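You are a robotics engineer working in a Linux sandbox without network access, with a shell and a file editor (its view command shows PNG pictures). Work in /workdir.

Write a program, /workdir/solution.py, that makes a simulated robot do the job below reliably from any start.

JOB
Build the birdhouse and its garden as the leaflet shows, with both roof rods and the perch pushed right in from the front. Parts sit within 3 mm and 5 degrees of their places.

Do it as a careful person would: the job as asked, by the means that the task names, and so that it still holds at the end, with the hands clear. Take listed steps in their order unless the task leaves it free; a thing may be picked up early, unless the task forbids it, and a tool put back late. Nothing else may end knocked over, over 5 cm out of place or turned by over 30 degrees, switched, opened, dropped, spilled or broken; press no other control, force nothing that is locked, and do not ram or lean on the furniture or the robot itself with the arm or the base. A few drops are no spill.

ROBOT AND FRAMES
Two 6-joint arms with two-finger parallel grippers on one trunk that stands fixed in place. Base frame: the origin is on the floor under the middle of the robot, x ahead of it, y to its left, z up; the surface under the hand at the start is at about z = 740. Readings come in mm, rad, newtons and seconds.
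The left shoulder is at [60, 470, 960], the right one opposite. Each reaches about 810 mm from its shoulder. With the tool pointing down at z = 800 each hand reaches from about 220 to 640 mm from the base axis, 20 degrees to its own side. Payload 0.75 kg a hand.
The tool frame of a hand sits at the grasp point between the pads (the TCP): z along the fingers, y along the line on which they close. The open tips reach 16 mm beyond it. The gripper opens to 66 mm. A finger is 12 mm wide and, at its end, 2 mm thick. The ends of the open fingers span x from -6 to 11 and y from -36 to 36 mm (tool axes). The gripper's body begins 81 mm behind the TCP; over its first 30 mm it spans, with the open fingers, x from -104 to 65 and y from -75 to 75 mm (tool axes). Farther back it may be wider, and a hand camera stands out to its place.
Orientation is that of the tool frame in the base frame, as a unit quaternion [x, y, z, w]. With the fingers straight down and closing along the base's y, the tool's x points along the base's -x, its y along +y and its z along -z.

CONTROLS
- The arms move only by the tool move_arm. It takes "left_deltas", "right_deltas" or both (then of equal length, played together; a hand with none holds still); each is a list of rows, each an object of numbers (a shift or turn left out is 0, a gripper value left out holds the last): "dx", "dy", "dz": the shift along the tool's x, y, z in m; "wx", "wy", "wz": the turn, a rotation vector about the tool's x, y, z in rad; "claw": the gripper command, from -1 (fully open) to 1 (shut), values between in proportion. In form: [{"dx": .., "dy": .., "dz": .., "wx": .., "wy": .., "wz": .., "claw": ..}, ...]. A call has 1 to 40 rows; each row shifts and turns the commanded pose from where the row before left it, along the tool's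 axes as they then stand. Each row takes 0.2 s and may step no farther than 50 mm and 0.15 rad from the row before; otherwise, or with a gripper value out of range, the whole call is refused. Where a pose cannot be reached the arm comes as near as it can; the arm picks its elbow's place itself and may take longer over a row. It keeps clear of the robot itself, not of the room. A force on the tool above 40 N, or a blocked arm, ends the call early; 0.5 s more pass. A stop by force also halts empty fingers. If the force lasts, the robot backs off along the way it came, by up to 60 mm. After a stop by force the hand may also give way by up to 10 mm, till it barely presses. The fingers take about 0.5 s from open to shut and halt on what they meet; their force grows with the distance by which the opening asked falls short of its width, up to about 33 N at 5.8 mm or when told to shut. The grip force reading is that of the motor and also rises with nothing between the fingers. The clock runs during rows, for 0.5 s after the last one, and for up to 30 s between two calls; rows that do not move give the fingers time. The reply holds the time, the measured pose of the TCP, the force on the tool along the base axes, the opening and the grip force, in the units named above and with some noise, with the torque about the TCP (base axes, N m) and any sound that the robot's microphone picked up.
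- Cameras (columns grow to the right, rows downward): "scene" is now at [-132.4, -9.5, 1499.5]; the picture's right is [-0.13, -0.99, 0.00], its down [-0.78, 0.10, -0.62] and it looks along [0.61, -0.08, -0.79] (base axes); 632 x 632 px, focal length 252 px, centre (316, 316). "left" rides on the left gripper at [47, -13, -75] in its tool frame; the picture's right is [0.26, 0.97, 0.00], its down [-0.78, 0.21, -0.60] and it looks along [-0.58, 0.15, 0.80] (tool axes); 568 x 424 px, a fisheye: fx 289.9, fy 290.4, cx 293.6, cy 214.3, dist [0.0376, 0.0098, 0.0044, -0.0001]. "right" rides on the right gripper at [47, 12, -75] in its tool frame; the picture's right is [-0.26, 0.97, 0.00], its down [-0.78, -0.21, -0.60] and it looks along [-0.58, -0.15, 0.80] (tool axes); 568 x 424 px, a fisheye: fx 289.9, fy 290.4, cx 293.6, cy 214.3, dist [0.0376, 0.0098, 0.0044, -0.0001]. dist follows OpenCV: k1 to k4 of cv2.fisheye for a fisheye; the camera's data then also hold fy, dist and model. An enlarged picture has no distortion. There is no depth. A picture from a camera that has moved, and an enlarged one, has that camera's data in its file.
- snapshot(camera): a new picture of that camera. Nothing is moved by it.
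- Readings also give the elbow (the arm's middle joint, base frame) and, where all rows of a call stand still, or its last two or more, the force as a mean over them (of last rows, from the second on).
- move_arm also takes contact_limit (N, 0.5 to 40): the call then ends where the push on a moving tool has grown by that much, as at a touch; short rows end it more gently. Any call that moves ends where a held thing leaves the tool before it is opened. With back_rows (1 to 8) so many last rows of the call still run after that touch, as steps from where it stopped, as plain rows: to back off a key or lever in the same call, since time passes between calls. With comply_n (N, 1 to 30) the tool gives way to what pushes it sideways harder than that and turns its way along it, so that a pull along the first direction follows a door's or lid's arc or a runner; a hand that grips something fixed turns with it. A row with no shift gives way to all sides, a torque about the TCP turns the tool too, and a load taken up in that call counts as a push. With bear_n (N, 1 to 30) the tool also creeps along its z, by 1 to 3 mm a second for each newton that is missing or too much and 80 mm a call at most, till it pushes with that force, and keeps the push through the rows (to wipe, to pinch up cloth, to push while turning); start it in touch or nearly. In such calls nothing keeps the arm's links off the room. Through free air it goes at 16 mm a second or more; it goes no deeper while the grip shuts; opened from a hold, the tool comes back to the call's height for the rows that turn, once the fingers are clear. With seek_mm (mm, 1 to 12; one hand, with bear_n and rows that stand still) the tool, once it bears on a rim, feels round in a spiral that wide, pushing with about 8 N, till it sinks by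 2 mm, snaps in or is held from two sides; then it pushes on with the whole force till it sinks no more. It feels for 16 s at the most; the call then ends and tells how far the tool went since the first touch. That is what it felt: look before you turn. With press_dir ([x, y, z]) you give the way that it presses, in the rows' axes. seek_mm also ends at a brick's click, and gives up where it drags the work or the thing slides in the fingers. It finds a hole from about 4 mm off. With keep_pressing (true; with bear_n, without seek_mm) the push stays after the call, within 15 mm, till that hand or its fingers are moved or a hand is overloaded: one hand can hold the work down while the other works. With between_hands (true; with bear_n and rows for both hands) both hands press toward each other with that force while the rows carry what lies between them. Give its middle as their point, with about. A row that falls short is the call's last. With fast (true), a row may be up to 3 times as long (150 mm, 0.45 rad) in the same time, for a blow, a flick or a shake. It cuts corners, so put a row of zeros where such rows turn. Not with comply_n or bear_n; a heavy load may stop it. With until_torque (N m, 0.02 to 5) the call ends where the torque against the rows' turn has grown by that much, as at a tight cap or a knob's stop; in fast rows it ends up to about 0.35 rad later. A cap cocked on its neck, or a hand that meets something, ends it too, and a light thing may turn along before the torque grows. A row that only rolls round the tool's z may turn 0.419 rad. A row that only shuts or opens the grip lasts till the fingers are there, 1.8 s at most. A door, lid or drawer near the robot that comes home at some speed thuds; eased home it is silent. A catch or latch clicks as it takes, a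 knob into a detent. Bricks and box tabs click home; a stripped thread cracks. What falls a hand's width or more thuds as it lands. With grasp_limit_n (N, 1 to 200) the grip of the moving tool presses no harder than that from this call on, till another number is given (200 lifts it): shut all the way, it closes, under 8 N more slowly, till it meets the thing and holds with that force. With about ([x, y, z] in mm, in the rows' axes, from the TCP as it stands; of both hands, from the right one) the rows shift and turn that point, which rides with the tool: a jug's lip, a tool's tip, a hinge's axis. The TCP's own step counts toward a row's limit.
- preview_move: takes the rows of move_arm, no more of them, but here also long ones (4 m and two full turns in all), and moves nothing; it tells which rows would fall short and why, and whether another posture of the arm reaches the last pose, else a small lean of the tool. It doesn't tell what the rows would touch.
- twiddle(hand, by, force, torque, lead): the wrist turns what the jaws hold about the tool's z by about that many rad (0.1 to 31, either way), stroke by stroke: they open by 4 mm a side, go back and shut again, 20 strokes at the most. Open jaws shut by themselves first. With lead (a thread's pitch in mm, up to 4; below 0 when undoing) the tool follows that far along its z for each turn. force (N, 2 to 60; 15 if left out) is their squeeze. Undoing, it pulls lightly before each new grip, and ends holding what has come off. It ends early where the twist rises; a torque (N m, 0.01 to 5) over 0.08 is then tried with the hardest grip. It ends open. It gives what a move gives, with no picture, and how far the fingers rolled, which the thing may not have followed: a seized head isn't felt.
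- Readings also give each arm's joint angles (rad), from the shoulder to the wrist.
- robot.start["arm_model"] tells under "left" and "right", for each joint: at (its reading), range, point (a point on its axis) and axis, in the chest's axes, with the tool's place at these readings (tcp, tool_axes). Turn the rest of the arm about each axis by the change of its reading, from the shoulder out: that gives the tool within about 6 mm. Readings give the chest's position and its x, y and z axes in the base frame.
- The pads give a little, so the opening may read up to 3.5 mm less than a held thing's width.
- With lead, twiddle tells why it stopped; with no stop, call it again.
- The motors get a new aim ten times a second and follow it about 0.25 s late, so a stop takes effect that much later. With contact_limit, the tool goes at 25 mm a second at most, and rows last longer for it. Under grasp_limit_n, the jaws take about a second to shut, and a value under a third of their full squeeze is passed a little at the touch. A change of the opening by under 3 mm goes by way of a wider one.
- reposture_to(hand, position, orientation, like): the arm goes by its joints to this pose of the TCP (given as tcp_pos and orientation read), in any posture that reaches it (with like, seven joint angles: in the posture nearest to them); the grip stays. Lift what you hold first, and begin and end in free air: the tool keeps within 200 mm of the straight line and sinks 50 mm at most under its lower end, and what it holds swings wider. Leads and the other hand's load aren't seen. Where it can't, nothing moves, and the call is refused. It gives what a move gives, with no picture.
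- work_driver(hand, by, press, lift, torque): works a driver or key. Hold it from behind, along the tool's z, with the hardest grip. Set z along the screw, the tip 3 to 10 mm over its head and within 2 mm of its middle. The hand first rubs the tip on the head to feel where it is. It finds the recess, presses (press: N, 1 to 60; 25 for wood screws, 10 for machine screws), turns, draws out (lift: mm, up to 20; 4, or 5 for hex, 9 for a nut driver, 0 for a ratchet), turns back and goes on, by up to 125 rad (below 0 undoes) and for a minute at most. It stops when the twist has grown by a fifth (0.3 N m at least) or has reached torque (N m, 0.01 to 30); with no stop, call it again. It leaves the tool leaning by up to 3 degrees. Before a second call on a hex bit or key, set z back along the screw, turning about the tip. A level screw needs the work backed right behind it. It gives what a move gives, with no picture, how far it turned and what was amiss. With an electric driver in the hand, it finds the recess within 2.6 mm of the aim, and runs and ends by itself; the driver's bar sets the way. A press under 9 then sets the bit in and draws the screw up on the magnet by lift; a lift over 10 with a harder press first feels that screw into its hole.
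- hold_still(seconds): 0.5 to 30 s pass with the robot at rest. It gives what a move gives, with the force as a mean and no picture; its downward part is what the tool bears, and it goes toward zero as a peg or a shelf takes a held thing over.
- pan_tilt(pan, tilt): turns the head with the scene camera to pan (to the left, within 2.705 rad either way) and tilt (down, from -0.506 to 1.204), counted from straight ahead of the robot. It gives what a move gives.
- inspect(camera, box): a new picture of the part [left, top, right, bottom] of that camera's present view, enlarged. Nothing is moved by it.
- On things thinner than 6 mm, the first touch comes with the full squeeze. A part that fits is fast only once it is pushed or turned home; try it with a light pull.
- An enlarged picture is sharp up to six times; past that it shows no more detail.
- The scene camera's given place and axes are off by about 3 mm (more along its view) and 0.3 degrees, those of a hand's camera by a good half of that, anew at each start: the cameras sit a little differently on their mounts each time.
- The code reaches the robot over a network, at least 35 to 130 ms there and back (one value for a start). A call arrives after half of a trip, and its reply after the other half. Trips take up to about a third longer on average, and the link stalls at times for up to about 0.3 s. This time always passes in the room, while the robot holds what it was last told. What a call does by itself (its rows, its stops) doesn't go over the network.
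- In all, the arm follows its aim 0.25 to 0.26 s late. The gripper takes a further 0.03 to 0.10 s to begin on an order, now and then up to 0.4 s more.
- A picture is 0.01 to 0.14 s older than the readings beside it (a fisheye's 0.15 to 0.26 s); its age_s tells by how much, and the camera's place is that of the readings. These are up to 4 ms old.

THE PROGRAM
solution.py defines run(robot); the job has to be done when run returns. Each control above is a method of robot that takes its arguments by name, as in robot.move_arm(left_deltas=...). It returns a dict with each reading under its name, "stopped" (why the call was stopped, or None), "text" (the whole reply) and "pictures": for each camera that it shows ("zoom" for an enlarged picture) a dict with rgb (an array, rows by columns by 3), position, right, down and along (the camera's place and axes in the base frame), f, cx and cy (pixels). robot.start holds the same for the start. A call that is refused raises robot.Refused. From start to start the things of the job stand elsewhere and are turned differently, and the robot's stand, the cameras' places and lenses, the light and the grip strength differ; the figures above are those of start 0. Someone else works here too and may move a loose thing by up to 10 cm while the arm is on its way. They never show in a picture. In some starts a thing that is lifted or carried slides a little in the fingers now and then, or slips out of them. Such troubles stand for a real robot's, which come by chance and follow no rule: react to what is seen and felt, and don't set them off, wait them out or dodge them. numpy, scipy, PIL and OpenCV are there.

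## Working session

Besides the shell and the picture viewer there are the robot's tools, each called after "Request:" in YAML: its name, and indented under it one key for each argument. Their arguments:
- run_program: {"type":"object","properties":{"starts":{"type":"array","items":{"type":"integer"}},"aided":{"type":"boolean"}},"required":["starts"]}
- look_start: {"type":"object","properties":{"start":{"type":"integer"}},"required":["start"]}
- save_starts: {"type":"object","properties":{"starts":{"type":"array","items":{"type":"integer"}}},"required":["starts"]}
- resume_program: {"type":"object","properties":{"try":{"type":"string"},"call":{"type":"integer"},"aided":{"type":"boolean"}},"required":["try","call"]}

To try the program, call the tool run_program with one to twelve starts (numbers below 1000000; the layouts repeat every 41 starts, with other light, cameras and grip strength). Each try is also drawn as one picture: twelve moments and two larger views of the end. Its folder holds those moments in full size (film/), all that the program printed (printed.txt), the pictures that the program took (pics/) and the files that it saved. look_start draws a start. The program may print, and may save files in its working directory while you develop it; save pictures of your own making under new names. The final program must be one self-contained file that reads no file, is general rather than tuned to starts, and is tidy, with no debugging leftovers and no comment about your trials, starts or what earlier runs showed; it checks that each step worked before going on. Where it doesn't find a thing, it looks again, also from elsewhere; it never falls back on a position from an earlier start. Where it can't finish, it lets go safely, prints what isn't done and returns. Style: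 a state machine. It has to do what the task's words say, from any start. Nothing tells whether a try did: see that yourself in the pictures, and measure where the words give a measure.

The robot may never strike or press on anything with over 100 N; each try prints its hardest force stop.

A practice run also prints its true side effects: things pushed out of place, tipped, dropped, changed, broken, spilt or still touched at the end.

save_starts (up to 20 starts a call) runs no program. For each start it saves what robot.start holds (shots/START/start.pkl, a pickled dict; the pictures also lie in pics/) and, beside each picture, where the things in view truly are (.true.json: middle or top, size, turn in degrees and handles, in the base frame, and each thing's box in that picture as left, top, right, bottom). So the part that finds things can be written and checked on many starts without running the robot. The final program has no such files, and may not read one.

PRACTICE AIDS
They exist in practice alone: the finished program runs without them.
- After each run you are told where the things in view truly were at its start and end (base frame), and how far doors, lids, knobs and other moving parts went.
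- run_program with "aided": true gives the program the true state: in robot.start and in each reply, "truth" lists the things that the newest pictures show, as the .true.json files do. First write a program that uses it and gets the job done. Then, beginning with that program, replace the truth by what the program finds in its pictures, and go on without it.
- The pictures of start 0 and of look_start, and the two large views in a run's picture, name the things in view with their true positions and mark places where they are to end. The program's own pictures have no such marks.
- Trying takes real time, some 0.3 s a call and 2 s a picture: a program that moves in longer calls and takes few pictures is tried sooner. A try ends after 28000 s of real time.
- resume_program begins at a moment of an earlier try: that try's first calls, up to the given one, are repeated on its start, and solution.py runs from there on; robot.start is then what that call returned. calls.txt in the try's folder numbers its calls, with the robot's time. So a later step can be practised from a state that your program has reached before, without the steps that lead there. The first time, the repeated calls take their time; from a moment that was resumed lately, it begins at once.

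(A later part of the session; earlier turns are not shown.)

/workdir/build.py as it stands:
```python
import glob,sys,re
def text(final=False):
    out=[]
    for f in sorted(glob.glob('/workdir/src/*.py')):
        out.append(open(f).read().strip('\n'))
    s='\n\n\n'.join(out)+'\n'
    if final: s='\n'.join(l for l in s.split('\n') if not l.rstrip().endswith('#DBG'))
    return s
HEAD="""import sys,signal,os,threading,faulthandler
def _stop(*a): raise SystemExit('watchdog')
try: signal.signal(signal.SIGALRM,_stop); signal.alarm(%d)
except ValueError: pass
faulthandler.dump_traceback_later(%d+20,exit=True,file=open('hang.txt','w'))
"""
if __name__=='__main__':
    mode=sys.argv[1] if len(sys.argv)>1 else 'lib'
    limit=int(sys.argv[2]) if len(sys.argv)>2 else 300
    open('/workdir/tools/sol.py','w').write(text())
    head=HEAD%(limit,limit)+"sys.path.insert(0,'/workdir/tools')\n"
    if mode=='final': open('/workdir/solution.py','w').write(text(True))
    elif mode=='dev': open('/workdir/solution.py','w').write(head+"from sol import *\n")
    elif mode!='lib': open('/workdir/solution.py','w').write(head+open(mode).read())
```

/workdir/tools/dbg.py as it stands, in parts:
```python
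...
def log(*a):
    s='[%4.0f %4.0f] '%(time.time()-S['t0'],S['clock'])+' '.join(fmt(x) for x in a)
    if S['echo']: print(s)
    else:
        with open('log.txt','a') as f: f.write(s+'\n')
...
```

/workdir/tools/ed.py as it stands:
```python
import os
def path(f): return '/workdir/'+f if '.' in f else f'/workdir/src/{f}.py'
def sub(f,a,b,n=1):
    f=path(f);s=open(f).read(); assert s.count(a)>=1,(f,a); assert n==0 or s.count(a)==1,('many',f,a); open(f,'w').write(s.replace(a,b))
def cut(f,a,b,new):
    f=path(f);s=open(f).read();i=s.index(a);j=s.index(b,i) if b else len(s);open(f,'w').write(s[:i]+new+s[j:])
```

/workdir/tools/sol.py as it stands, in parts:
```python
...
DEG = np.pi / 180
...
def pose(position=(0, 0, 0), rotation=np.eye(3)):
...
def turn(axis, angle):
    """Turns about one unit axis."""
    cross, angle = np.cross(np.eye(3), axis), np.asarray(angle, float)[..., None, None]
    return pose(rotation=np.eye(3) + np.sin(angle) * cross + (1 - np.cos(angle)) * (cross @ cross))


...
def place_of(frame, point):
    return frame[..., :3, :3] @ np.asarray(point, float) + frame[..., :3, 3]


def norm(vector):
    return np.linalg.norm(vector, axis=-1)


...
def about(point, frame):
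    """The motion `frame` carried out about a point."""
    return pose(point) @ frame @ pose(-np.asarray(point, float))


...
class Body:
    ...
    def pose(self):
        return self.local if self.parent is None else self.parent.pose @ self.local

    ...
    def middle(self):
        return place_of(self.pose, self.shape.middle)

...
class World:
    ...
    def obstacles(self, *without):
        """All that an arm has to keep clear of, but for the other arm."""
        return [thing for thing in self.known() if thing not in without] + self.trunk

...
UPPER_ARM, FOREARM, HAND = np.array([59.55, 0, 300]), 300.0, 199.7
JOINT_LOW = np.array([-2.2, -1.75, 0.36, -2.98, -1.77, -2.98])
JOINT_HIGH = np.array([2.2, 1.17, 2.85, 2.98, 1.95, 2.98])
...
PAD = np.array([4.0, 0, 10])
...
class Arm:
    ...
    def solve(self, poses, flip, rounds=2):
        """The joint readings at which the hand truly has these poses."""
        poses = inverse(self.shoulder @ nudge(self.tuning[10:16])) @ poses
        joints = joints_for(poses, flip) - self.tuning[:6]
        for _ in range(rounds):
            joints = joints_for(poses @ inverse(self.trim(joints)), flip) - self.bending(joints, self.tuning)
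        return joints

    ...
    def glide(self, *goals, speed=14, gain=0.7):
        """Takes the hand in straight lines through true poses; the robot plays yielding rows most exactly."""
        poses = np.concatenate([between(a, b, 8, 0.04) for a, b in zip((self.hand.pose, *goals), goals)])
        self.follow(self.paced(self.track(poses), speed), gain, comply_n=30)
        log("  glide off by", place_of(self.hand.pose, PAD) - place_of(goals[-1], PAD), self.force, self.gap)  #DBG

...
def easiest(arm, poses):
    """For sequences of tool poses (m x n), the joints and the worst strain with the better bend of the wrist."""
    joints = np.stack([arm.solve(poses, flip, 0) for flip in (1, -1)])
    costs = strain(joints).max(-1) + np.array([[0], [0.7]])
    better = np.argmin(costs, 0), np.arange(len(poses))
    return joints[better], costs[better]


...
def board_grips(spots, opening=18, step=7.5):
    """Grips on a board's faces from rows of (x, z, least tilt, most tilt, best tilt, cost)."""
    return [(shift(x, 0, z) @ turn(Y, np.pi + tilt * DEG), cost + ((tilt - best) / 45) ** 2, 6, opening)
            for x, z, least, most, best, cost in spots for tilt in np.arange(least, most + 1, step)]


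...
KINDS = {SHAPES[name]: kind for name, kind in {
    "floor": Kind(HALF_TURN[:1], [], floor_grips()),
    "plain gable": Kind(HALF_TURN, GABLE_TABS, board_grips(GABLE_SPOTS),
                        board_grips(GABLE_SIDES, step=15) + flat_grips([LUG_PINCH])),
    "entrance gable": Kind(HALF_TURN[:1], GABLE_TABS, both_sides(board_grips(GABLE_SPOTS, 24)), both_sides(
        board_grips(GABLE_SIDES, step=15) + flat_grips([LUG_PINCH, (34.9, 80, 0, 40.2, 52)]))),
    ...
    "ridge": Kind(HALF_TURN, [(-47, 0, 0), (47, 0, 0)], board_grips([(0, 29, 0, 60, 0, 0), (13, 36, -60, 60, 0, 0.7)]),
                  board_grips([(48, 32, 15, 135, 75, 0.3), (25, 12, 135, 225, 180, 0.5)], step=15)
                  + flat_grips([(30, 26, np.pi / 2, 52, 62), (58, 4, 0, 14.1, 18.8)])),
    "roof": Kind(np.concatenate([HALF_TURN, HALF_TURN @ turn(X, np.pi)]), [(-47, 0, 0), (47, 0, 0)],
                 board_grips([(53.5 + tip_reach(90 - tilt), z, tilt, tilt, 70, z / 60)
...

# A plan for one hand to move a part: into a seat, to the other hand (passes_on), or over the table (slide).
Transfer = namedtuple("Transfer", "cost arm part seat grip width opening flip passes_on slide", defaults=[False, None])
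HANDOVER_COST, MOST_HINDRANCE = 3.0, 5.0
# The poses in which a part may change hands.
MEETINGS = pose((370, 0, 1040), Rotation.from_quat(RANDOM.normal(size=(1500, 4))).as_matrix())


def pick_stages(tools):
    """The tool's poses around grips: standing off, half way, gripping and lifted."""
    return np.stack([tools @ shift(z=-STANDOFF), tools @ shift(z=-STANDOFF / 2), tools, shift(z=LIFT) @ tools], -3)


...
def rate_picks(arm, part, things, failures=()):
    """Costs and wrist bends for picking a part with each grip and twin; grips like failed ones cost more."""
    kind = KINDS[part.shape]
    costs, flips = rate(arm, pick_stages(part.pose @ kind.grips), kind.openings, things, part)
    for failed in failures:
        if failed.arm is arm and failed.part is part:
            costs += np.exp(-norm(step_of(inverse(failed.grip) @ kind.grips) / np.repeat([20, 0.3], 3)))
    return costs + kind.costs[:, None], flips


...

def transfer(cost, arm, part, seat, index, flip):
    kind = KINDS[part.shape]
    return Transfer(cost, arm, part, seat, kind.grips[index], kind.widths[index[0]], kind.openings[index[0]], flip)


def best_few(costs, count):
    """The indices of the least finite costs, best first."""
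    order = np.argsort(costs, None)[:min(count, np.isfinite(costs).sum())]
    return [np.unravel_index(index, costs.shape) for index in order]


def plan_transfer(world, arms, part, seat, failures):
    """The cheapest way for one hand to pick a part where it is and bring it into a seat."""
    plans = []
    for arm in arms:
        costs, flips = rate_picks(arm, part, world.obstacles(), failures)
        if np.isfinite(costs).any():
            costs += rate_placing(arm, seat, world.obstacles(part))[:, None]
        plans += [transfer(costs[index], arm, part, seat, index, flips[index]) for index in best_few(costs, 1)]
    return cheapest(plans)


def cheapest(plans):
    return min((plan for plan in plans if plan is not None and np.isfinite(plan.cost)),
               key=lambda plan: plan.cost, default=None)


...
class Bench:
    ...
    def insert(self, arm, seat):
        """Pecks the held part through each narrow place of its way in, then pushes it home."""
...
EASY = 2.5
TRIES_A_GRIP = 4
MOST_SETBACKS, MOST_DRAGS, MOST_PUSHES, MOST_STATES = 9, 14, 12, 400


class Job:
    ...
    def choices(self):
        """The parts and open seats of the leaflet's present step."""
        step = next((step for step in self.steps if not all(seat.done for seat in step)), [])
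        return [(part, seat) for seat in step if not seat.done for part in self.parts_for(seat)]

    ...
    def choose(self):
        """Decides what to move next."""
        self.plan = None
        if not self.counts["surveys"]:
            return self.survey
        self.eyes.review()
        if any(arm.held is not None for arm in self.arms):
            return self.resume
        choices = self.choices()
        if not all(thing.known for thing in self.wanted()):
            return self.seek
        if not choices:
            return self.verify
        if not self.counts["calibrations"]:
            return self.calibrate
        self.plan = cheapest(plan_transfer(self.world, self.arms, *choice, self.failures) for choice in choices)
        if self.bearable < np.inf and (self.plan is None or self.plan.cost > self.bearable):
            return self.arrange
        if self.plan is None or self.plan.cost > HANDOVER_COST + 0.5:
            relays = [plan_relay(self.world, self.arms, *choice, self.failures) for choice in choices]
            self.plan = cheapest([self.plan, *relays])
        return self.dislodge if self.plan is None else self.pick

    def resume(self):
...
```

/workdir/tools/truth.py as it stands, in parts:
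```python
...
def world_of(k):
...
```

View /workdir/runs/033_start35/film.png

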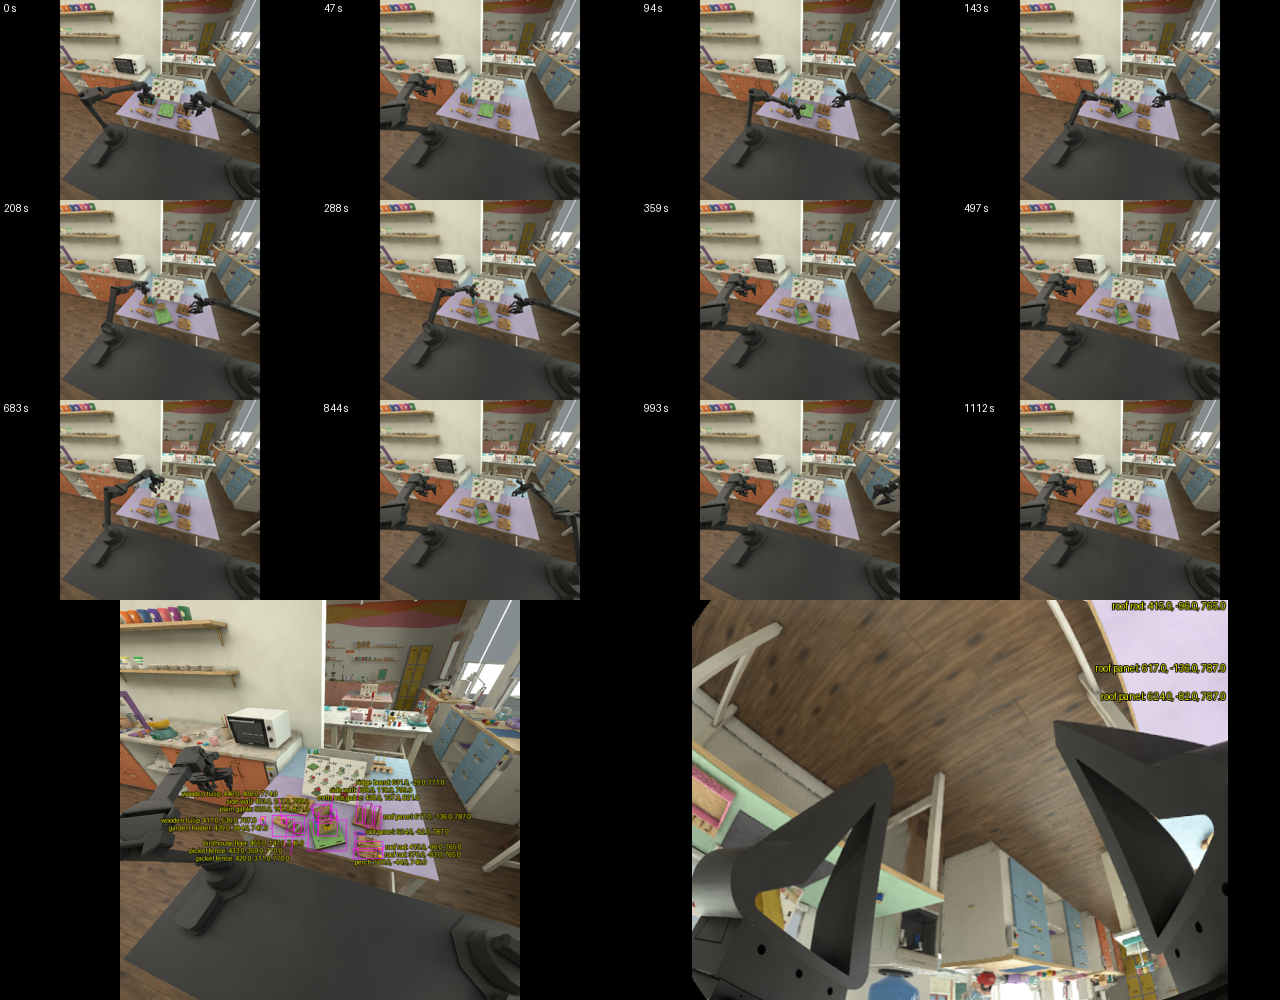

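```bash
cd /workdir && cat exp/p1.py; cat tools/dry.sh; ls shots | tr '\n' ' '; cat tools/truth.py | head -50
```

```text
# offline dry run of the planner: parts and arms are teleported
import os; os.environ['OPENBLAS_NUM_THREADS']='1'
import sys,time; sys.path.insert(0,'tools')
from truth import *
from top import *
import dbg,sol
V=os.environ.get('V')
dbg.S.update(echo=True,dump=False,dir='/tmp/dbg')
if not V: sol.log=lambda *a: print('  !route',end='') if 'route' in a[0] and a[1]>3 else None
sol.note=lambda *a: None
def go(arm,j): arm.joints=j;arm.place_links()
class Dry(Bench):
    def travel(s,arm,j):
        if np.abs(j-arm.joints).max()>0.02:
            if V=='2': print('   travel',arm.side,arm.joints,j,arm.hand.pose[:3,3].round(),arm.tool(j)[:3,3].round(),arm.gap)
            route(s.world,arm,j);go(arm,j)
    def drag(s,p):
        p.arm.gap=p.opening
        s.travel(p.arm,p.arm.solve(p.part.pose@p.grip@shift(z=-STANDOFF),p.flip))
        s.floor.local=p.slide[-1];go(p.arm,p.arm.solve(p.part.pose@p.grip@shift(z=-STANDOFF),p.flip))
        print(' DRAG%s%d(%d,%d,%d)'%(p.arm.side[0],len(p.slide),*s.floor.pose[:2,3],heading(s.floor.pose)/DEG),end='')
        if V: print(dbg.plantext(p))
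    def take(s,p):
        a=p.arm;a.gap=p.opening
        if V: print(dbg.plantext(p))
        else: print(' %s%s%.1f'%('>' if p.passes_on else ''.join(w[0] for w in p.seat.name.split()).upper(),a.side[0],p.cost),end='')
        s.travel(a,a.solve(p.part.pose@p.grip@shift(z=-STANDOFF),p.flip))
        go(a,a.solve(p.part.pose@p.grip,p.flip));p.part.parent,p.part.local=a.hand,inverse(p.grip);a.held=p.part;a.errand=p;a.gap=p.width
    def insert(s,a,seat): a.glide(seat.pose_at(0)@inverse(a.held.local))
    def oversee(s,*a): pass
Arm.follow=lambda s,path,*a,**k: go(s,path[-1])
class DJ(Job):
    def recover(s): return None
    def finish(s): pass
    def dislodge(s):
        print(' STUCK',[p.name for p,_ in s.choices()],end='');ims.append(top(s.world,k,0.6));s.eyes=s.bench.eyes=None
        for a in s.arms: a.robot=None
        s.__class__=Job;s.bench.__class__=Bench;dbg.save('/tmp/stuck_%d.pkl'%k,s);s.__class__=DJ
Arm.grip=lambda s,g: setattr(s,'gap',g)
Eyes.review=lambda s: None
def jitter(W,r):
    def free(b):
        g=W.group(b);pts=np.vstack([carry(t.pose,t.shape.edge_points) for t in g])
        if pts[:,0].min()<W.near_edge+8 or pts[:,0].max()>W.far_edge-10 or pts[:,1].min()<-450 or pts[:,1].max()>520: return False
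        for o in W.known():
            if o in g: continue
            for a,c,p in ((o,b,pts),(b,o,carry(o.pose,o.shape.edge_points))):
                l=carry(inverse(flattened(a.pose)),p)[:,:2]
                if np.maximum(a.shape.low[:2]-l,l-a.shape.high[:2]).max(1).min()<12: return False
        return True
    for n,d,a in [('floor',50,3.1 if r.random()<.4 else .3),('garden holder',40,.2),('rod rest',30,.15),('wall holder',25,.1),('roof holder',25,.1),('pink tulip',100,3),('yellow tulip',100,3),('perch',90,3.1)]:
        b=W[n];old=b.local;athome=norm(W['perch'].middle-place_of(W['rod rest'].pose,(45,3.5,25)))<5
        if n=='rod rest' and athome: W['perch'].attach(b)
        if n=='perch' and athome and r.random()<.5: b.attach(None);continue
        if n=='perch': b.attach(None);old=b.local
        for _ in range(60):
            b.local=shift(*r.uniform(-d,d,2))@old@turn(Z,r.uniform(-a,a))
            if n=='perch': b.local=shift(z=746.5)@flattened(b.local)
            if free(b): break
        else: b.local=old
ims=[]
for k in map(int,sys.argv[1:]):
    t=time.time();W,L,A=world_of(k%20)
    if k>=20: jitter(W,np.random.default_rng(k))
    j=DJ(L.robot);b=j.bench;b.__class__=Dry
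    j.world=b.world=W;j.arms=b.arms=(L,A);b.floor=W['floor'];j.steps=leaflet_steps(b.floor);j.seats=sum(j.steps,[])
    for a in (L,A): go(a,np.array([0.45*a.sign,-0.45,1.95,0,1.45,0]))
    j.counts.update(surveys=1,calibrations=1)
    print(k,'(%d,%d,%d):'%(*b.floor.pose[:2,3],heading(b.floor.pose)/DEG),end='');j.run(j.choose);print(' [%.0fs]'%(time.time()-t),flush=True)
if ims: grid(ims,2,'/workdir/v/stuck.png')
cd /workdir; python3 build.py
(timeout 550 python3 exp/p1.py 0 1 2 3 4 5 6 7 8 9 2>&1| grep -v 'table [0-9]' >/tmp/a.txt) & timeout 550 python3 exp/p1.py 10 11 12 13 14 15 16 17 18 19 2>&1| grep -v 'table [0-9]' > /tmp/b.txt; wait; cat /tmp/a.txt /tmp/b.txt | grep -v SETBACK
0 1 10 11 12 13 14 15 16 17 18 19 2 3 4 5 6 7 8 9 from sol import *
import json,pickle
def world_of(k):
    class R: start=pickle.load(open(f'/workdir/shots/{k}/start.pkl','rb'));Refused=OSError
    T=[]
    for c in ('scene','left','right'): T+=json.load(open(f'/workdir/shots/{k}/pics/000_{c}.true.json'))['things']
    def g(n):
        o=[]
        for t in T:
            if t['name']==n and not any(t['centre']==u['centre'] for u in o): o.append(t)
        return [pose(t['centre'])@turn(Z,t['yaw']*DEG) for t in o]
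    W=World()
    def put(n,L,off,z=None):
        if L:
            W[n].local=L[0]@off
            if z: W[n].local[2,3]=z
    put('floor',g('birdhouse floor'),shift(z=9));put('wall holder',g('plain gable'),shift(y=-81),740);put('roof holder',g('ridge board'),shift(y=-54),740)
    put('garden holder',sorted(g('picket fence'),key=lambda f:f[1,3]),shift(y=75),740)
    put('rod rest',sorted(g('roof rod'),key=lambda f:f[0,3]),shift(45,-4),740)
    put('perch',g('perch'),shift(y=12));t=g('wooden tulip');put('pink tulip',t,shift(z=-19));put('yellow tulip',t[1:],shift(z=-19))
    E=Eyes(R,W);E.find_table(View(R.start['pictures']['scene'],E.scene))
    W.far_edge=W.near_edge+408;W['leaflet'].local=shift(W.far_edge,0,740)
    if not W['yellow tulip'].known: W['yellow tulip'].local=shift(W.near_edge+60,200,748)
    L,A=Arm(R,'left'),Arm(R,'right');L.other=A;A.other=L
    W.links+=L.limbs+L.fingers+A.limbs+A.fingers
    return W,L,A
```

Request:
save_starts:
  starts: [21,22,23,24,25,26,27,28,29,30,31,32,33,34,35,36,37,38,39,40]

```text
shots/21: start.pkl, pics/000_scene.true.json, pics/000_right.true.json, pics/000_left.true.json
shots/22: start.pkl, pics/000_scene.true.json, pics/000_right.true.json, pics/000_left.true.json
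shots/23: start.pkl, pics/000_scene.true.json, pics/000_right.true.json, pics/000_left.true.json
shots/24: start.pkl, pics/000_scene.true.json, pics/000_right.true.json, pics/000_left.true.json
shots/25: start.pkl, pics/000_scene.true.json, pics/000_right.true.json, pics/000_left.true.json
shots/26: start.pkl, pics/000_scene.true.json, pics/000_right.true.json, pics/000_left.true.json
shots/27: start.pkl, pics/000_scene.true.json, pics/000_right.true.json, pics/000_left.true.json
shots/28: start.pkl, pics/000_scene.true.json, pics/000_right.true.json, pics/000_left.true.json
shots/29: start.pkl, pics/000_scene.true.json, pics/000_right.true.json, pics/000_left.true.json
shots/30: start.pkl, pics/000_scene.true.json, pics/000_right.true.json, pics/000_left.true.json
shots/31: start.pkl, pics/000_scene.true.json, pics/000_right.true.json, pics/000_left.true.json
shots/32: start.pkl, pics/000_scene.true.json, pics/000_right.true.json, pics/000_left.true.json
shots/33: start.pkl, pics/000_scene.true.json, pics/000_right.true.json, pics/000_left.true.json
shots/34: start.pkl, pics/000_scene.true.json, pics/000_right.true.json, pics/000_left.true.json
shots/35: start.pkl, pics/000_scene.true.json, pics/000_right.true.json, pics/000_left.true.json
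shots/36: start.pkl, pics/000_scene.true.json, pics/000_right.true.json, pics/000_left.true.json
shots/37: start.pkl, pics/000_scene.true.json, pics/000_right.true.json, pics/000_left.true.json
shots/38: start.pkl, pics/000_scene.true.json, pics/000_right.true.json, pics/000_left.true.json
shots/39: start.pkl, pics/000_scene.true.json, pics/000_right.true.json, pics/000_left.true.json
shots/40: start.pkl, pics/000_scene.true.json, pics/000_right.true.json, pics/000_left.true.json
```

```bash
cd /workdir && cat > /tmp/t5.py <<'E'
import sys; sys.path.insert(0,'/workdir/tools')
from truth import *
import sol,time
sol.log=lambda *a: None; sol.note=lambda *a: None
np.set_printoptions(precision=2,suppress=True,linewidth=200)
W,L,A=world_of(35); print(W.near_edge,W.far_edge,[ (n,t.middle.round().tolist()) for n,t in W.things.items() if t.known and ('roof' in n or 'ridge' in n)])
print(JOINT_LOW,JOINT_HIGH)
gone=[]
for n in ('ridge','first roof panel','second roof panel'):
    p=W[n];k=KINDS[p.shape]
    for a in (L,A):
        c=rate_picks(a,p,W.obstacles(*gone))[0]
        c0=easiest(a,pick_stages(p.pose@k.grips).reshape(-1,4,4,4))[1].reshape(c.shape)
        print(n,a.side,'reach',np.isfinite(c0).sum(),'ok',np.isfinite(c).sum())
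        for i in best_few(c0,6): print('   ',k.spare[i[0]],place_of(k.grips[i],PAD).round(),(p.pose@k.grips[i])[:3,2],round(c0[i],1),round(c[i],1))
    gone.append(p)
E
python3 /tmp/t5.py; sed -n 1,130p src/e_arm.py
```

```text
331 739 [('roof holder', [624.0, -83.0, 750.0]), ('ridge', [631.0, -29.0, 771.0]), ('first roof panel', [624.0, -83.0, 787.0]), ('second roof panel', [618.0, -136.0, 787.0])]
[-2.2  -1.75  0.36 -2.98 -1.77 -2.98] [2.2  1.17 2.85 2.98 1.95 2.98]
ridge left reach 0 ok 0
ridge right reach 0 ok 0
first roof panel left reach 0 ok 0
first roof panel right reach 72 ok 42
    False [-62.   0.  34.] [ 0.79 -0.1  -0.61] 0.0 0.7
    False [-62.   0.  34.] [ 0.7  -0.09 -0.71] 0.0 0.9
    False [-62.   0.  34.] [ 0.79 -0.1  -0.61] 0.0 0.7
    False [-62.   0.  34.] [ 0.7  -0.09 -0.71] 0.0 0.9
    False [-62.   0.  34.] [ 0.6  -0.07 -0.79] 0.0 1.1
    False [-62.   0.  24.] [ 0.7  -0.09 -0.71] 0.1 0.8
second roof panel left reach 0 ok 0
second roof panel right reach 89 ok 53
    False [-62.   0.   0.] [ 0.86 -0.11 -0.5 ] 0.0 inf
    False [-62.   0.   0.] [ 0.86 -0.11 -0.5 ] 0.0 0.1
    True [-15.   0.  30.] [ 0.7  -0.09 -0.71] 0.0 1.3
    False [-62.   0.  34.] [ 0.6  -0.07 -0.79] 0.0 1.1
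    False [-61.   0.  34.] [ 0.92 -0.11 -0.38] 0.0 inf
    False [-61.   0.  34.] [ 0.92 -0.11 -0.38] 0.0 0.6
# ---------------------------------------------------------------- the arms

UPPER_ARM, FOREARM, HAND = np.array([59.55, 0, 300]), 300.0, 199.7
JOINT_LOW = np.array([-2.2, -1.75, 0.36, -2.98, -1.77, -2.98])
JOINT_HIGH = np.array([2.2, 1.17, 2.85, 2.98, 1.95, 2.98])
# How far each joint sags for each N m of load, and how far friction lets it trail its command.
SAG = np.array([0, 2.8, 2.3, 11, 6, 45]) / 1000
FRICTION = np.array([2.5, 3.2, 6.5, 2.2, 2.6, 2.0]) / 1000
LOAD_FRICTION = np.array([0, 1.6, 0, 0, 0, 0]) / 1000
LEAST_TURN = np.array([0.6, 0.6, 0.8, 1.5, 1.5, 2.0]) / 1000
WIDEST = 66.0
# The middle of the pads in the tool's frame.
PAD = np.array([4.0, 0, 10])
# The spread of the joints' zeros, of their bending under load, and of the shoulder's and the camera's places.
TUNING_SPREAD = np.r_[[2.5 * DEG] * 6, 0.002, 0.002, 0.01, 0.01, [4] * 3, [0.25 * DEG] * 3, [1.8] * 3, [0.17 * DEG] * 3]
MODEL_DOUBT = doubt(0.8, 0.25)

SHAPES.update({
    "deck": Shape([block((-220, 190), (-600, 600), (770, 818), ROBOT)], 50),
    "mast": Shape([block((-230, -175), (-30, 30), (818, 1400), ROBOT)], 50),
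    "shoulder": Shape([block((-25, 145), (-85, 85), (818, 900), ROBOT)], 50),
    "upper arm": Shape([block((-25, 25), (-52, 52), (0, 325), ROBOT),
                        block((0, 85), (-52, 52), (275, 325), ROBOT)], 20),
    "forearm": Shape([block((-25, 25), (-52, 52), (-25, 90), ROBOT),
                      block((-25, 25), (-32, 32), (90, 215), ROBOT)], 10),
    "wrist": Shape([block((-22, 22), (-32, 32), (-90, 18), ROBOT)], 10),
    "palm": Shape([block((-36, 36), (-36, 36), (-212, -100), ROBOT),
                   block((-30, 32), (-76, 76), (-102, -78), ROBOT),
                   block((30, 66), (-32, 32), (-112, -72), ROBOT),
                   block((-106, -30), (-26, 26), (-155, -84), ROBOT)], 6),
    "finger": Shape([
        Solid(rectangle(2.5, 4.8, 19, 9.6), 0, 16.3, ROBOT, top=rectangle(4.4, 1.1, 11, 2.2)),
        Solid(rectangle(1.5, 11.5, 44, 20), -30, 0, ROBOT, top=rectangle(2.5, 4.8, 19, 9.6)),
        Solid(rectangle(1, 14, 58, 24), -47, -30, ROBOT, top=rectangle(1.5, 11.5, 44, 20)),
        Solid(rectangle(1, 14, 58, 24), -72, -47, ROBOT)], 3),
})


class Setback(Exception):
    """A step did not work out."""


class Unseen(Setback):
    """The pictures do not show a thing where it was thought to be."""

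    @property
    def thing(self):
        return self.args[0]

    def __str__(self):
        return f"the {self.thing.name} is not seen where it should be"


def link_frames(joints):
    """Frames of the upper arm, forearm, wrist and tool, from the shoulder."""
    q = np.moveaxis(joints, -1, 0)
    upper = turn(Z, q[0]) @ turn(Y, q[1])
    fore = upper @ pose(UPPER_ARM) @ turn(Y, q[2])
    wrist = fore @ shift(z=FOREARM) @ turn(Z, q[3])
    return upper, fore, wrist, wrist @ turn(Y, q[4]) @ turn(Z, q[5]) @ shift(z=HAND)


def joint_loads(joints):
    """The torque of the arm's weight on each joint, in N m."""
    upper, fore, wrist, tool = (frame[..., :3, :3] for frame in link_frames(joints))
    hand = 0.755 * tool @ Z
    lower = hand + 3.4 * fore @ Z
    whole = lower + 5.9 * upper @ unit(UPPER_ARM)
    pairs = [(0 * whole, whole), (upper @ Y, whole), (fore @ Y, lower), (fore @ Z, hand), (wrist @ Y, hand),
             (tool @ Z, -0.1 * tool @ X)]
    return np.stack([axis[..., 1] * lever[..., 0] - axis[..., 0] * lever[..., 1] for axis, lever in pairs], -1)


def joints_for(tool, flip):
    """Joint angles for tool poses seen from the shoulder; flip is the sign of the wrist's bend."""
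    wrist = place_of(tool, -HAND * Z)
    length, kink = norm(UPPER_ARM), np.arctan2(UPPER_ARM[0], UPPER_ARM[2])
    bend = np.arccos(np.clip(((wrist ** 2).sum(-1) - length ** 2 - FOREARM ** 2) / (2 * length * FOREARM), -1, 1))
    lean = (np.arctan2(norm(wrist[..., :2]), wrist[..., 2])
            - np.arctan2(FOREARM * np.sin(bend), length + FOREARM * np.cos(bend)))
    waist = np.arctan2(wrist[..., 1], wrist[..., 0])
    rest = turn(Y, -lean - bend) @ turn(Z, -waist) @ tool
    return np.stack([waist, lean - kink, bend + kink, np.arctan2(flip * rest[..., 1, 2], flip * rest[..., 0, 2]),
                     flip * np.arccos(np.clip(rest[..., 2, 2], -1, 1)),
                     np.arctan2(flip * rest[..., 2, 1], -flip * rest[..., 2, 0])], -1)


def within_limits(joints, slack=0):
    return ((joints > JOINT_LOW - slack) & (joints < JOINT_HIGH + slack)).all(-1)


class Arm:
    """One arm: where its hand truly is, as learnt from its camera, and how to get it somewhere."""

    def __init__(self, robot, side):
        self.robot, self.side = robot, side
        self.sign = 1 if side == "left" else -1
        self.shoulder = shift(60, 470 * self.sign, 960)
        self.joint_signs = np.array([-self.sign, 1, 1, -self.sign, 1, -self.sign])
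        self.tuning, self.tuning_root = np.zeros(len(TUNING_SPREAD)), np.diag(TUNING_SPREAD)
        self.sightings, self.leftovers = [], np.zeros((0, 6))
        self.hand = Body(side + " hand", SHAPES["palm"])
        self.limbs = [Body(name, SHAPES[name]) for name in ("upper arm", "forearm", "wrist")] + [self.hand]
        self.fingers = [Body("finger", SHAPES["finger"], self.hand) for _ in range(2)]
        self.held = self.errand = self.other = self.way_back = None
        self.shut = False
        self.read(robot.start)
        picture = robot.start["pictures"][side]
        self.mount = inverse(self.reading) @ picture_pose(picture)
        self.camera = Camera(side, picture, self.hand, self.mount)
        self.command = self.joints - SAG * joint_loads(self.joints)

    def read(self, reply):
        side = self.side
        self.reading = pose(reply[side + "_tcp_pos"], Rotation.from_quat(reply[side + "_orientation"]).as_matrix())
        self.gap = reply[side + "_finger_gap"]
        self.force = np.array(reply.get(side + "_mean force", reply[side + "_wrist_force"]))  #DBG
        self.refine(np.delete(reply[side + "_joint angles"], 2) * self.joint_signs)

    def refine(self, joints):
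        """Sharpens the coarse joint readings by the reading of the tool's pose."""
        weights = np.r_[[5.0] * 3, [800] * 3]
        trials = joints + np.vstack([np.zeros(6), np.eye(6)]) * 5e-4
        errors = step_of(inverse(self.reading) @ self.shoulder @ link_frames(trials)[3]) * weights
        slopes = (errors[1:] - errors[0]).T
        self.joints = joints - 5e-4 * np.linalg.solve(slopes.T @ slopes + np.eye(6), slopes.T @ errors[0])
        self.place_links()

    def place_links(self):
        for limb, frame in zip(self.limbs, self.frames(self.joints)):
```

```bash
cd /workdir && cat > /tmp/t6.py <<'E'
import sys; sys.path.insert(0,'/workdir/tools')
from truth import *
import sol,time
sol.log=lambda *a: None; sol.note=lambda *a: None
np.set_printoptions(precision=2,suppress=True,linewidth=200)
W,L,A=world_of(35)
p=W['ridge'];k=KINDS[p.shape];print(p.pose,p.shape.low,p.shape.high)
T=p.pose@k.grips
d=norm(place_of(T,-HAND*Z)-A.shoulder[:3,3])
for i in best_few(d,16): print(k.spare[i[0]],place_of(k.grips[i],PAD).round(),T[i][:3,2],d[i].round(),A.solve(T[i],1,0), easiest(A,pick_stages(T[i])[None])[1])
E
python3 /tmp/t6.py; sed -n 130,335p src/e_arm.py | grep -n "def solve" -A16; grep -n "ridge" src/b_shapes.py src/c_world.py; grep -n "def ridge" -A12 src/b_shapes.py
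```

```text
[[  0.99   0.12   0.   631.  ]
 [ -0.12   0.99   0.   -29.  ]
 [  0.     0.     1.   745.  ]
 [  0.     0.     0.     1.  ]] [-65.  -3.   0.] [65.  3. 52.]
True [-30.  -6.  26.] [ 0.6  0.8 -0. ] 529.0 [0.59 1.24 1.22 2.71 0.93 1.84] [inf]
True [-30.  -6.  26.] [ 0.6  0.8 -0. ] 531.0 [ 0.57  1.24  1.2   2.69  0.92 -1.29] [inf]
True [-30.  -6.  26.] [ 0.37  0.93 -0.  ] 553.0 [0.49 1.31 1.03 2.27 0.99 2.15] [inf]
True [-30.  -6.  26.] [ 0.37  0.93 -0.  ] 558.0 [ 0.48  1.33  0.99  2.24  0.98 -0.96] [inf]
True [-58.  -6.   4.] [ 0.11  0.86 -0.5 ] 565.0 [0.49 1.21 0.93 1.35 0.81 1.26] [inf]
True [-58.  -6.   4.] [ 0.12  0.96 -0.26] 566.0 [ 0.46  1.29  0.92  1.71  0.95 -2.18] [inf]
True [-58.  -6.   4.] [ 0.11  0.86 -0.5 ] 566.0 [ 0.49  1.2   0.92  1.34  0.81 -1.86] [inf]
True [-58.  -6.   4.] [ 0.12  0.96 -0.26] 567.0 [0.46 1.31 0.92 1.71 0.95 0.95] [inf]
True [30. -6. 26.] [0.6 0.8 0. ] 573.0 [0.51 1.38 0.86 2.53 0.77 2.04] [inf]
True [30. -6. 26.] [0.6 0.8 0. ] 576.0 [ 0.5   1.4   0.83  2.5   0.76 -1.08] [inf]
True [-58.  -4.   4.] [0.12 0.99 0.  ] 579.0 [ 0.45  1.45  0.79  1.95  1.13 -2.32] [inf]
True [-58.  -4.   4.] [0.12 0.99 0.  ] 582.0 [0.45 1.48 0.75 1.95 1.13 0.83] [inf]
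True [-48.   0.  32.] [ 0.96 -0.12 -0.26] 585.0 [ 0.97  1.33  0.72 -1.54  1.03  1.98] [inf]
True [-48.   0.  32.] [ 0.86 -0.11 -0.5 ] 586.0 [ 0.94  1.26  0.71 -1.2   0.95 -1.43] [inf]
True [-48.   0.  32.] [ 0.96 -0.12 -0.26] 586.0 [ 0.97  1.35  0.71 -1.55  1.03 -1.15] [inf]
True [-48.   0.  32.] [ 0.86 -0.11 -0.5 ] 587.0 [ 0.94  1.25  0.7  -1.19  0.95  1.69] [inf]
38:    def solve(self, poses, flip, rounds=2):
39-        """The joint readings at which the hand truly has these poses."""
40-        poses = inverse(self.shoulder @ nudge(self.tuning[10:16])) @ poses
41-        joints = joints_for(poses, flip) - self.tuning[:6]
42-        for _ in range(rounds):
43-            joints = joints_for(poses @ inverse(self.trim(joints)), flip) - self.bending(joints, self.tuning)
44-        return joints
45-
46-    def camera_errors(self, joints, seen):
47-        """How far the model's camera lies from where it was seen, and the slopes of that by the tuning."""
48-        trials = (self.tuning + np.vstack([0 * TUNING_SPREAD, np.diag(TUNING_SPREAD)]) / 100)[:, None]
49-        errors = step_of(self.camera.local @ inverse(seen) @ self.frames(joints, trials)[3] @ self.mount
50-                         @ nudge(trials[..., 16:]) @ inverse(self.camera.local))
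51-        return errors[0], np.moveaxis(errors[1:] - errors[0], 0, -1) * 100 / TUNING_SPREAD
52-
53-    def hand_doubt(self):
54-        """The covariance of the hand's pose in the present posture."""
src/b_shapes.py:304:    "ridge": Shape([board(mirrored([(42.8, 0), (43.7, 12.3), (50.3, 12.3), (51.2, 0), (65, 0), (65, 42), (55, 52)]),
src/c_world.py:9:    "roof holder": [("ridge", "ridge", shift(0, 54, 5)),
```

```bash
cd /workdir && grep -n "plan.grip\|plan_transfer(\|plan_relay(\|rate_picks(" src/*.py | cut -c1-170; sed -n 1,82p src/c_world.py; sed -n 300,308p src/b_shapes.py
```

```text
src/f_plan.py:357:def rate_picks(arm, part, things, failures=()):
src/f_plan.py:386:def plan_transfer(world, arms, part, seat, failures):
src/f_plan.py:390:        costs, flips = rate_picks(arm, part, world.obstacles(), failures)
src/f_plan.py:469:def plan_relay(world, arms, part, seat, failures):
src/f_plan.py:473:        costs, flips = rate_picks(arm, part, world.obstacles(), failures)
src/f_plan.py:490:    return cheapest(plan_transfer(world, arms, tulip, Seat("garden holder", tulip.shape, holder, hole, [8]), failures)
src/f_plan.py:512:                cost = costs[index] + 2 * rate_picks(arm, moved, things + [moved])[0].min() + norm(stroke) / 100
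src/f_plan.py:561:            picks = [rate_picks(arm, part, world.obstacles(*gone))[0] for arm in arms]
src/f_plan.py:636:        picks = rate_picks(arm, floor, world.obstacles(), failures)[0][:, 0]
src/h_hands.py:80:            return place_of(part.pose @ plan.grip, PAD) - place_of(arm.hand.pose, PAD)
src/h_hands.py:92:        self.travel(arm, arm.solve(part.pose @ plan.grip @ shift(z=-STANDOFF), plan.flip))
src/h_hands.py:97:            arm.glide(part.pose @ plan.grip @ shift(z=-14 if narrow else -32))
src/h_hands.py:99:        tool = part.pose @ plan.grip
src/h_hands.py:126:        plan.arm.glide(pose(plan.slide) @ plan.part.pose @ plan.grip, speed=7, gain=0)
src/h_hands.py:133:        offset = step_of(about(-PAD, inverse(arm.hand.pose) @ part.pose @ plan.grip)) * (1, 0, 1, 0, 1, 0)
src/h_hands.py:134:        part.parent, part.local = arm.hand, about(PAD, nudge(offset)) @ inverse(plan.grip)
src/h_hands.py:262:            hold = flattened(inverse(floor.pose) @ arm.hand.pose @ inverse(plan.grip)) @ plan.grip
src/i_job.py:85:        self.bench.watch(plan.arm.other, plan.arm.solve(pick_stages(plan.part.pose @ plan.grip), plan.flip))
src/i_job.py:118:        self.plan = cheapest(plan_transfer(self.world, self.arms, *choice, self.failures) for choice in choices)
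src/i_job.py:122:            relays = [plan_relay(self.world, self.arms, *choice, self.failures) for choice in choices]
src/i_job.py:132:        mending = cheapest(plan_transfer(self.world, [arm.other], part, seat, self.failures)


# Each holder's load: name, shape and place in the holder.
STOCK = {
    "wall holder": [("plain gable", "plain gable", shift(0, 81, 15)),
                    ("entrance gable", "entrance gable", shift(0, 27, 15)),
                    ("second wall", "wall", shift(0, -27, 15)),
                    ("first wall", "wall", shift(0, -81, 15))],
    "roof holder": [("ridge", "ridge", shift(0, 54, 5)),
                    ("first roof panel", "roof", shift(0, 0, 47)),
                    ("second roof panel", "roof", shift(0, -54, 47))],
    "rod rest": [("first rod", "rod", shift(-45, -50, 25)),
                 ("second rod", "rod", shift(0, -50, 25)),
                 ("perch", "perch", shift(45, 15.5, 25))],
    "garden holder": [("first fence", "fence", shift(0, -75, 15)),
                      ("second fence", "fence", shift(0, -25, 15)),
                      ("pink tulip", "pink tulip", shift(0, 25, 15)),
                      ("yellow tulip", "yellow tulip", shift(0, 75, 15))],
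}
# These parts may start out of their holders.
LOOSE = ("perch", "pink tulip", "yellow tulip")


class World:
    """All bodies, as far as their places are known."""

    def __init__(self):
        self.things = {name: Body(name, SHAPES[name]) for name in ["floor", *STOCK, "leaflet"]}
        for holder, load in STOCK.items():
            for name, shape, place in load:
                self.things[name] = Body(name, SHAPES[shape], *(() if name in LOOSE else (self[holder], place)))
        self.homes = [(SHAPES[shape], self[holder], place)
                      for holder, load in STOCK.items() for _, shape, place in load]
        self.trunk = [Body(name, SHAPES[name], None, shift(y=y))
                      for name, y in (("deck", 0), ("mast", 0), ("shoulder", 470), ("shoulder", -470))]
        self.links = list(self.trunk)
        self.near_edge, self.far_edge, self.right_edge, self.left_edge = 190, 760, -700, 700

    def __getitem__(self, name):
        return self.things[name]

    def known(self):
        return [thing for thing in self.things.values() if thing.known]

    def obstacles(self, *without):
        """All that an arm has to keep clear of, but for the other arm."""
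        return [thing for thing in self.known() if thing not in without] + self.trunk

    def group(self, body):
        """The things that move with a body."""
        return [thing for thing in self.things.values() if body in thing.chain()]

    def homes_of(self, part):
        """The poses that a part of this shape has in the holders and in the house, but for those that are taken."""
        homes = [base.pose @ place for shape, base, place in self.homes if shape is part.shape and base.known]
        taken = [other.middle for other in self.known() if other.shape is part.shape and other is not part]
        free = [home for home in homes if all(norm(place_of(home, part.shape.middle) - spot) > 10 for spot in taken)]
        return np.reshape(free, (-1, 4, 4))

    def over_table(self, points, margin=0):
        """Which points lie over the table, by a margin; it reaches a little beyond the leaflet at the far edge."""
        x, y = points[..., 0], points[..., 1]
        inward = [x - self.near_edge, self.far_edge + 180 - x, y - self.right_edge, self.left_edge - y]
        return np.minimum.reduce(inward) > margin

    def cast(self, eye, rays, without=()):
        """Distance and colour of what each ray meets first."""
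        with np.errstate(divide="ignore"):
            depth = np.where(rays[:, 2] < -0.01, (TABLE_Z - eye[2]) / rays[:, 2], 1e5)
        colour = np.where(self.over_table(eye + rays * depth[:, None]), CLOTH, NOTHING)
        for body in self.known() + self.links:
            if body in without:
                continue
            frame = body.pose
            way = place_of(frame, body.shape.middle) - eye
            clear = way @ way - body.shape.radius ** 2
            near = np.nonzero(rays @ way > (np.sqrt(clear) if clear > 0 else -np.inf))[0]
            if len(near):
                reach, paint = body.shape.cast((eye - frame[:3, 3]) @ frame[:3, :3], rays[near] @ frame[:3, :3])
                first = reach < depth[near]
                depth[near[first]], colour[near[first]] = reach[first], paint[first]
        return depth, colour
    "floor": floor_shape(),
    "plain gable": gable_shape(False),
    "entrance gable": gable_shape(True),
    "wall": Shape([board(rectangle(0, 45.5, 87, 91), TEAL, [diamond(0, 60, 22, 28)])] + tab(0, 44)),
    "ridge": Shape([board(mirrored([(42.8, 0), (43.7, 12.3), (50.3, 12.3), (51.2, 0), (65, 0), (65, 42), (55, 52)]),
                          WHITE, [diamond(x, 42, 10.5, 12) for x in (-26, 0, 26)])]),
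    "roof": Shape([board(rectangle(0, 0, 130, 84), RED, [rectangle(x, 0, 6.6, 20.8) for x in (-47, 47)])]),
    "rod": Shape(turned([(-20, 5.6, -18.5, 7, YELLOW), (-18.5, 7, 0, 7, YELLOW),
                         (0, 3, 126.5, 3, OAK), (126.5, 3, 128, 2, OAK)], LYING), 2, Y),
```

```bash
cd /workdir && python3 - <<'E'
import sys; sys.path.insert(0,'/workdir/tools')
from ed import *
f='f_plan'
sub(f,'''# A plan for one hand to move a part: into a seat, to the other hand (passes_on), or over the table (slide).
Transfer = namedtuple("Transfer", "cost arm part seat grip width opening flip passes_on slide", defaults=[False, None])
''','''# A plan for one hand to move a part: into a seat, to the other hand (passes_on), or over the table (slide).
# With a skew the hand comes turned about the vertical, and the part follows as the fingers shut.
Transfer = namedtuple("Transfer", "cost arm part seat grip width opening flip skew passes_on slide",
                      defaults=[0.0, False, None])
''')
sub(f,'''def pick_stages(tools):''','''def skewed(tools, skew):
    """The tool's poses turned about the vertical through the pads."""
    return about(place_of(tools, PAD), turn(Z, skew)) @ tools


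def gripping_pose(plan):
    return skewed(plan.part.pose @ plan.grip, plan.skew)


def pick_stages(tools):''')
sub(f,'def rate_picks(arm, part, things, failures=()):','def rate_picks(arm, part, things, failures=(), skew=0.0):')
sub(f,'pick_stages(part.pose @ kind.grips), kind.openings','pick_stages(skewed(part.pose @ kind.grips, skew)), kind.openings')
sub(f,'''def transfer(cost, arm, part, seat, index, flip):
    kind = KINDS[part.shape]
    return Transfer(cost, arm, part, seat, kind.grips[index], kind.widths[index[0]], kind.openings[index[0]], flip)
''','''def transfer(cost, arm, part, seat, index, flip, skew=0.0):
    kind, row = KINDS[part.shape], index[0]
    return Transfer(cost, arm, part, seat, kind.grips[index], kind.widths[row], kind.openings[row], flip, skew)
''')
sub(f,'def plan_transfer(world, arms, part, seat, failures):','def plan_transfer(world, arms, part, seat, failures, skew=0.0):')
sub(f,'def plan_relay(world, arms, part, seat, failures):','def plan_relay(world, arms, part, seat, failures, skew=0.0):')
sub(f,'costs, flips = rate_picks(arm, part, world.obstacles(), failures)','costs, flips = rate_picks(arm, part, world.obstacles(), failures, skew)',0)
sub(f,'transfer(costs[index], arm, part, seat, index, flips[index])','transfer(costs[index], arm, part, seat, index, flips[index], skew)',0)
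sub(f,'''                  board_grips([(48, 32, 15, 135, 75, 0.3), (25, 12, 135, 225, 180, 0.5)], step=15)
''','''                  board_grips([(48, 32, 15, 135, 75, 0.3), (25, 12, 135, 225, 180, 0.5)], step=15)
                  + board_grips([(53, 41, 30, 75, 45, 1)])
''')
f='h_hands'
sub(f,'place_of(part.pose @ plan.grip, PAD)','place_of(gripping_pose(plan), PAD)')
sub(f,'arm.solve(part.pose @ plan.grip @','arm.solve(gripping_pose(plan) @')
sub(f,'arm.glide(part.pose @ plan.grip @','arm.glide(gripping_pose(plan) @')
sub(f,'tool = part.pose @ plan.grip','tool = gripping_pose(plan)')
sub(f,'pose(plan.slide) @ plan.part.pose @ plan.grip','pose(plan.slide) @ gripping_pose(plan)')
f='i_job'
sub(f,'pick_stages(plan.part.pose @ plan.grip)','pick_stages(gripping_pose(plan))')
sub(f,'''        return self.dislodge if self.plan is None else self.pick
''','''        return self.stretch if self.plan is None else self.pick

    def stretch(self):
        """Seeks the least skew with which a hand gets at a part that is just out of its reach."""
        for skew in SKEWS:
            self.plan = cheapest(planner(self.world, self.arms, part, seat, self.failures, side * skew)
                                 for part, seat in self.choices() if part is not seat.part
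                                 for planner in (plan_transfer, plan_relay) for side in (1, -1))
            if self.plan is not None:
                log("  skew", self.plan.skew / DEG)  #DBG
                return self.pick
        return self.dislodge
''')
sub(f,'''TRIES_A_GRIP = 4
''','''TRIES_A_GRIP = 4
SKEWS = np.array([5, 10, 15, 20]) * DEG
''')
E
awk 'length>120 && !/#DBG/' src/*.py; python3 build.py; sed -i 's/world_of(k%20)/world_of(k if k<=40 and k!=20 else k%20)/; s/if k>=20: jitter/if k>40: jitter/' exp/p1.py; V=1 timeout 500 python3 exp/p1.py 35 2>&1 | cut -c1-190
```

```text
[   1    0] table 331 841 153 -426 714
35 (555,127,90):[   6    0] site [455. 127.] -60.00 score 16.26 now [97.57] [0.2 0.1 0.1 1.8 9.1 1.9 1.2 1.7 0.7 2.5 1.3 1.3 0.2 0.2]
pink tulip -> garden holder left cost 0.0 pad [ 0.  0. 37.] z [ 0.18 -0.18 -0.97] xz -0.3 flip 1
[   7    0]   glide off by [ 0. -0.  0.] [ 0.6  0.7 -0.3] 22
[   7    0]   glide off by [-0. -0. -0.] [ 0.6  0.7 -0.3] 22
[   7    0]   glide off by [0. 0. 0.] [ 0.6  0.7 -0.3] 22
[   7    0]   glide off by [-0.  0. -0.] [ 0.6  0.7 -0.3] 28
[  11    0] site [455. 127.] -60.00 score 13.96 now [97.57] [0.2 0.1 0.1 1.8 9.1 1.9 1.2 1.7 0.7 2.5 1.3 1.3 0.1 0.2]
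 DRAGl10(455,127,-59)floor -> 10 left cost 1.0 pad [-28.  93.   0.] z [ 0. -0. -1.] xz -0.0 flip 1
plain gable -> back gable left cost 0.1 pad [  0.  -0. 116.] z [ 0.26 -0.01 -0.97] xz -0.3 flip 1
[  11    0]   glide off by [-0.  0.  0.] [ 0.6  0.7 -0.3] 6
[  11    0]   glide off by [0. 0. 0.] [ 0.6  0.7 -0.3] 6
[  11    0]   glide off by [ 0. -0.  0.] [ 0.6  0.7 -0.3] 6
[  11    0]   glide off by [-0. -0. -0.] [ 0.6  0.7 -0.3] 12
[  11    0] DONE back gable
entrance gable -> front gable left cost 0.1 pad [  0.   0. 116.] z [ 0.26 -0.01 -0.97] xz -0.3 flip 1
[  12    0]   glide off by [0. 0. 0.] [ 0.6  0.7 -0.3] 6.00
[  12    0]   glide off by [0. 0. 0.] [ 0.6  0.7 -0.3] 6.00
[  12    0]   glide off by [ 0.  0. -0.] [ 0.6  0.7 -0.3] 6.00
[  12    0]   glide off by [0. 0. 0.] [ 0.6  0.7 -0.3] 12.00
[  12    0] DONE front gable
second wall -> left wall left cost 0.1 pad [ 0. -0. 81.] z [ 0.13 -0.01 -0.99] xz -0.1 flip 1
[  12    0]   glide off by [-0.  0.  0.] [ 0.6  0.7 -0.3] 6.00
[  12    0]   glide off by [0. 0. 0.] [ 0.6  0.7 -0.3] 6.00
[  13    0]   glide off by [ 0. -0.  0.] [ 0.6  0.7 -0.3] 6.00
[  13    0]   glide off by [-0. -0.  0.] [ 0.6  0.7 -0.3] 12.00
[  13    0] DONE left wall
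first wall -> right wall left cost 1.8 pad [12.  0. 82.] z [ 0.38 -0.02 -0.92] xz -0.4 flip 1
[  13    0]   glide off by [-0.  0.  0.] [ 0.6  0.7 -0.3] 6.00
[  13    0]   glide off by [0. 0. 0.] [ 0.6  0.7 -0.3] 6.00
[  13    0]   glide off by [ 0. -0.  0.] [ 0.6  0.7 -0.3] 6.00
[  13    0]   glide off by [-0.  0.  0.] [ 0.6  0.7 -0.3] 12.00
[  13    0] DONE right wall
[  16    0] site [455. 127.] -60.00 score 6.45 now [6.45] [9.1 1.9 1.2 1.7 0.7 2.5 1.3 1.3 0.1 0.2]
[  21    0]   skew 10.00
ridge -> ridge right cost 4.7 pad [-48.   0.  32.] z [ 0.86 -0.11 -0.5 ] xz -0.9 flip 1
pick: the right hand cannot get there in a straight line
[  21    0] SETBACK pick the right hand cannot get there in a straight line 
 [20s]
```

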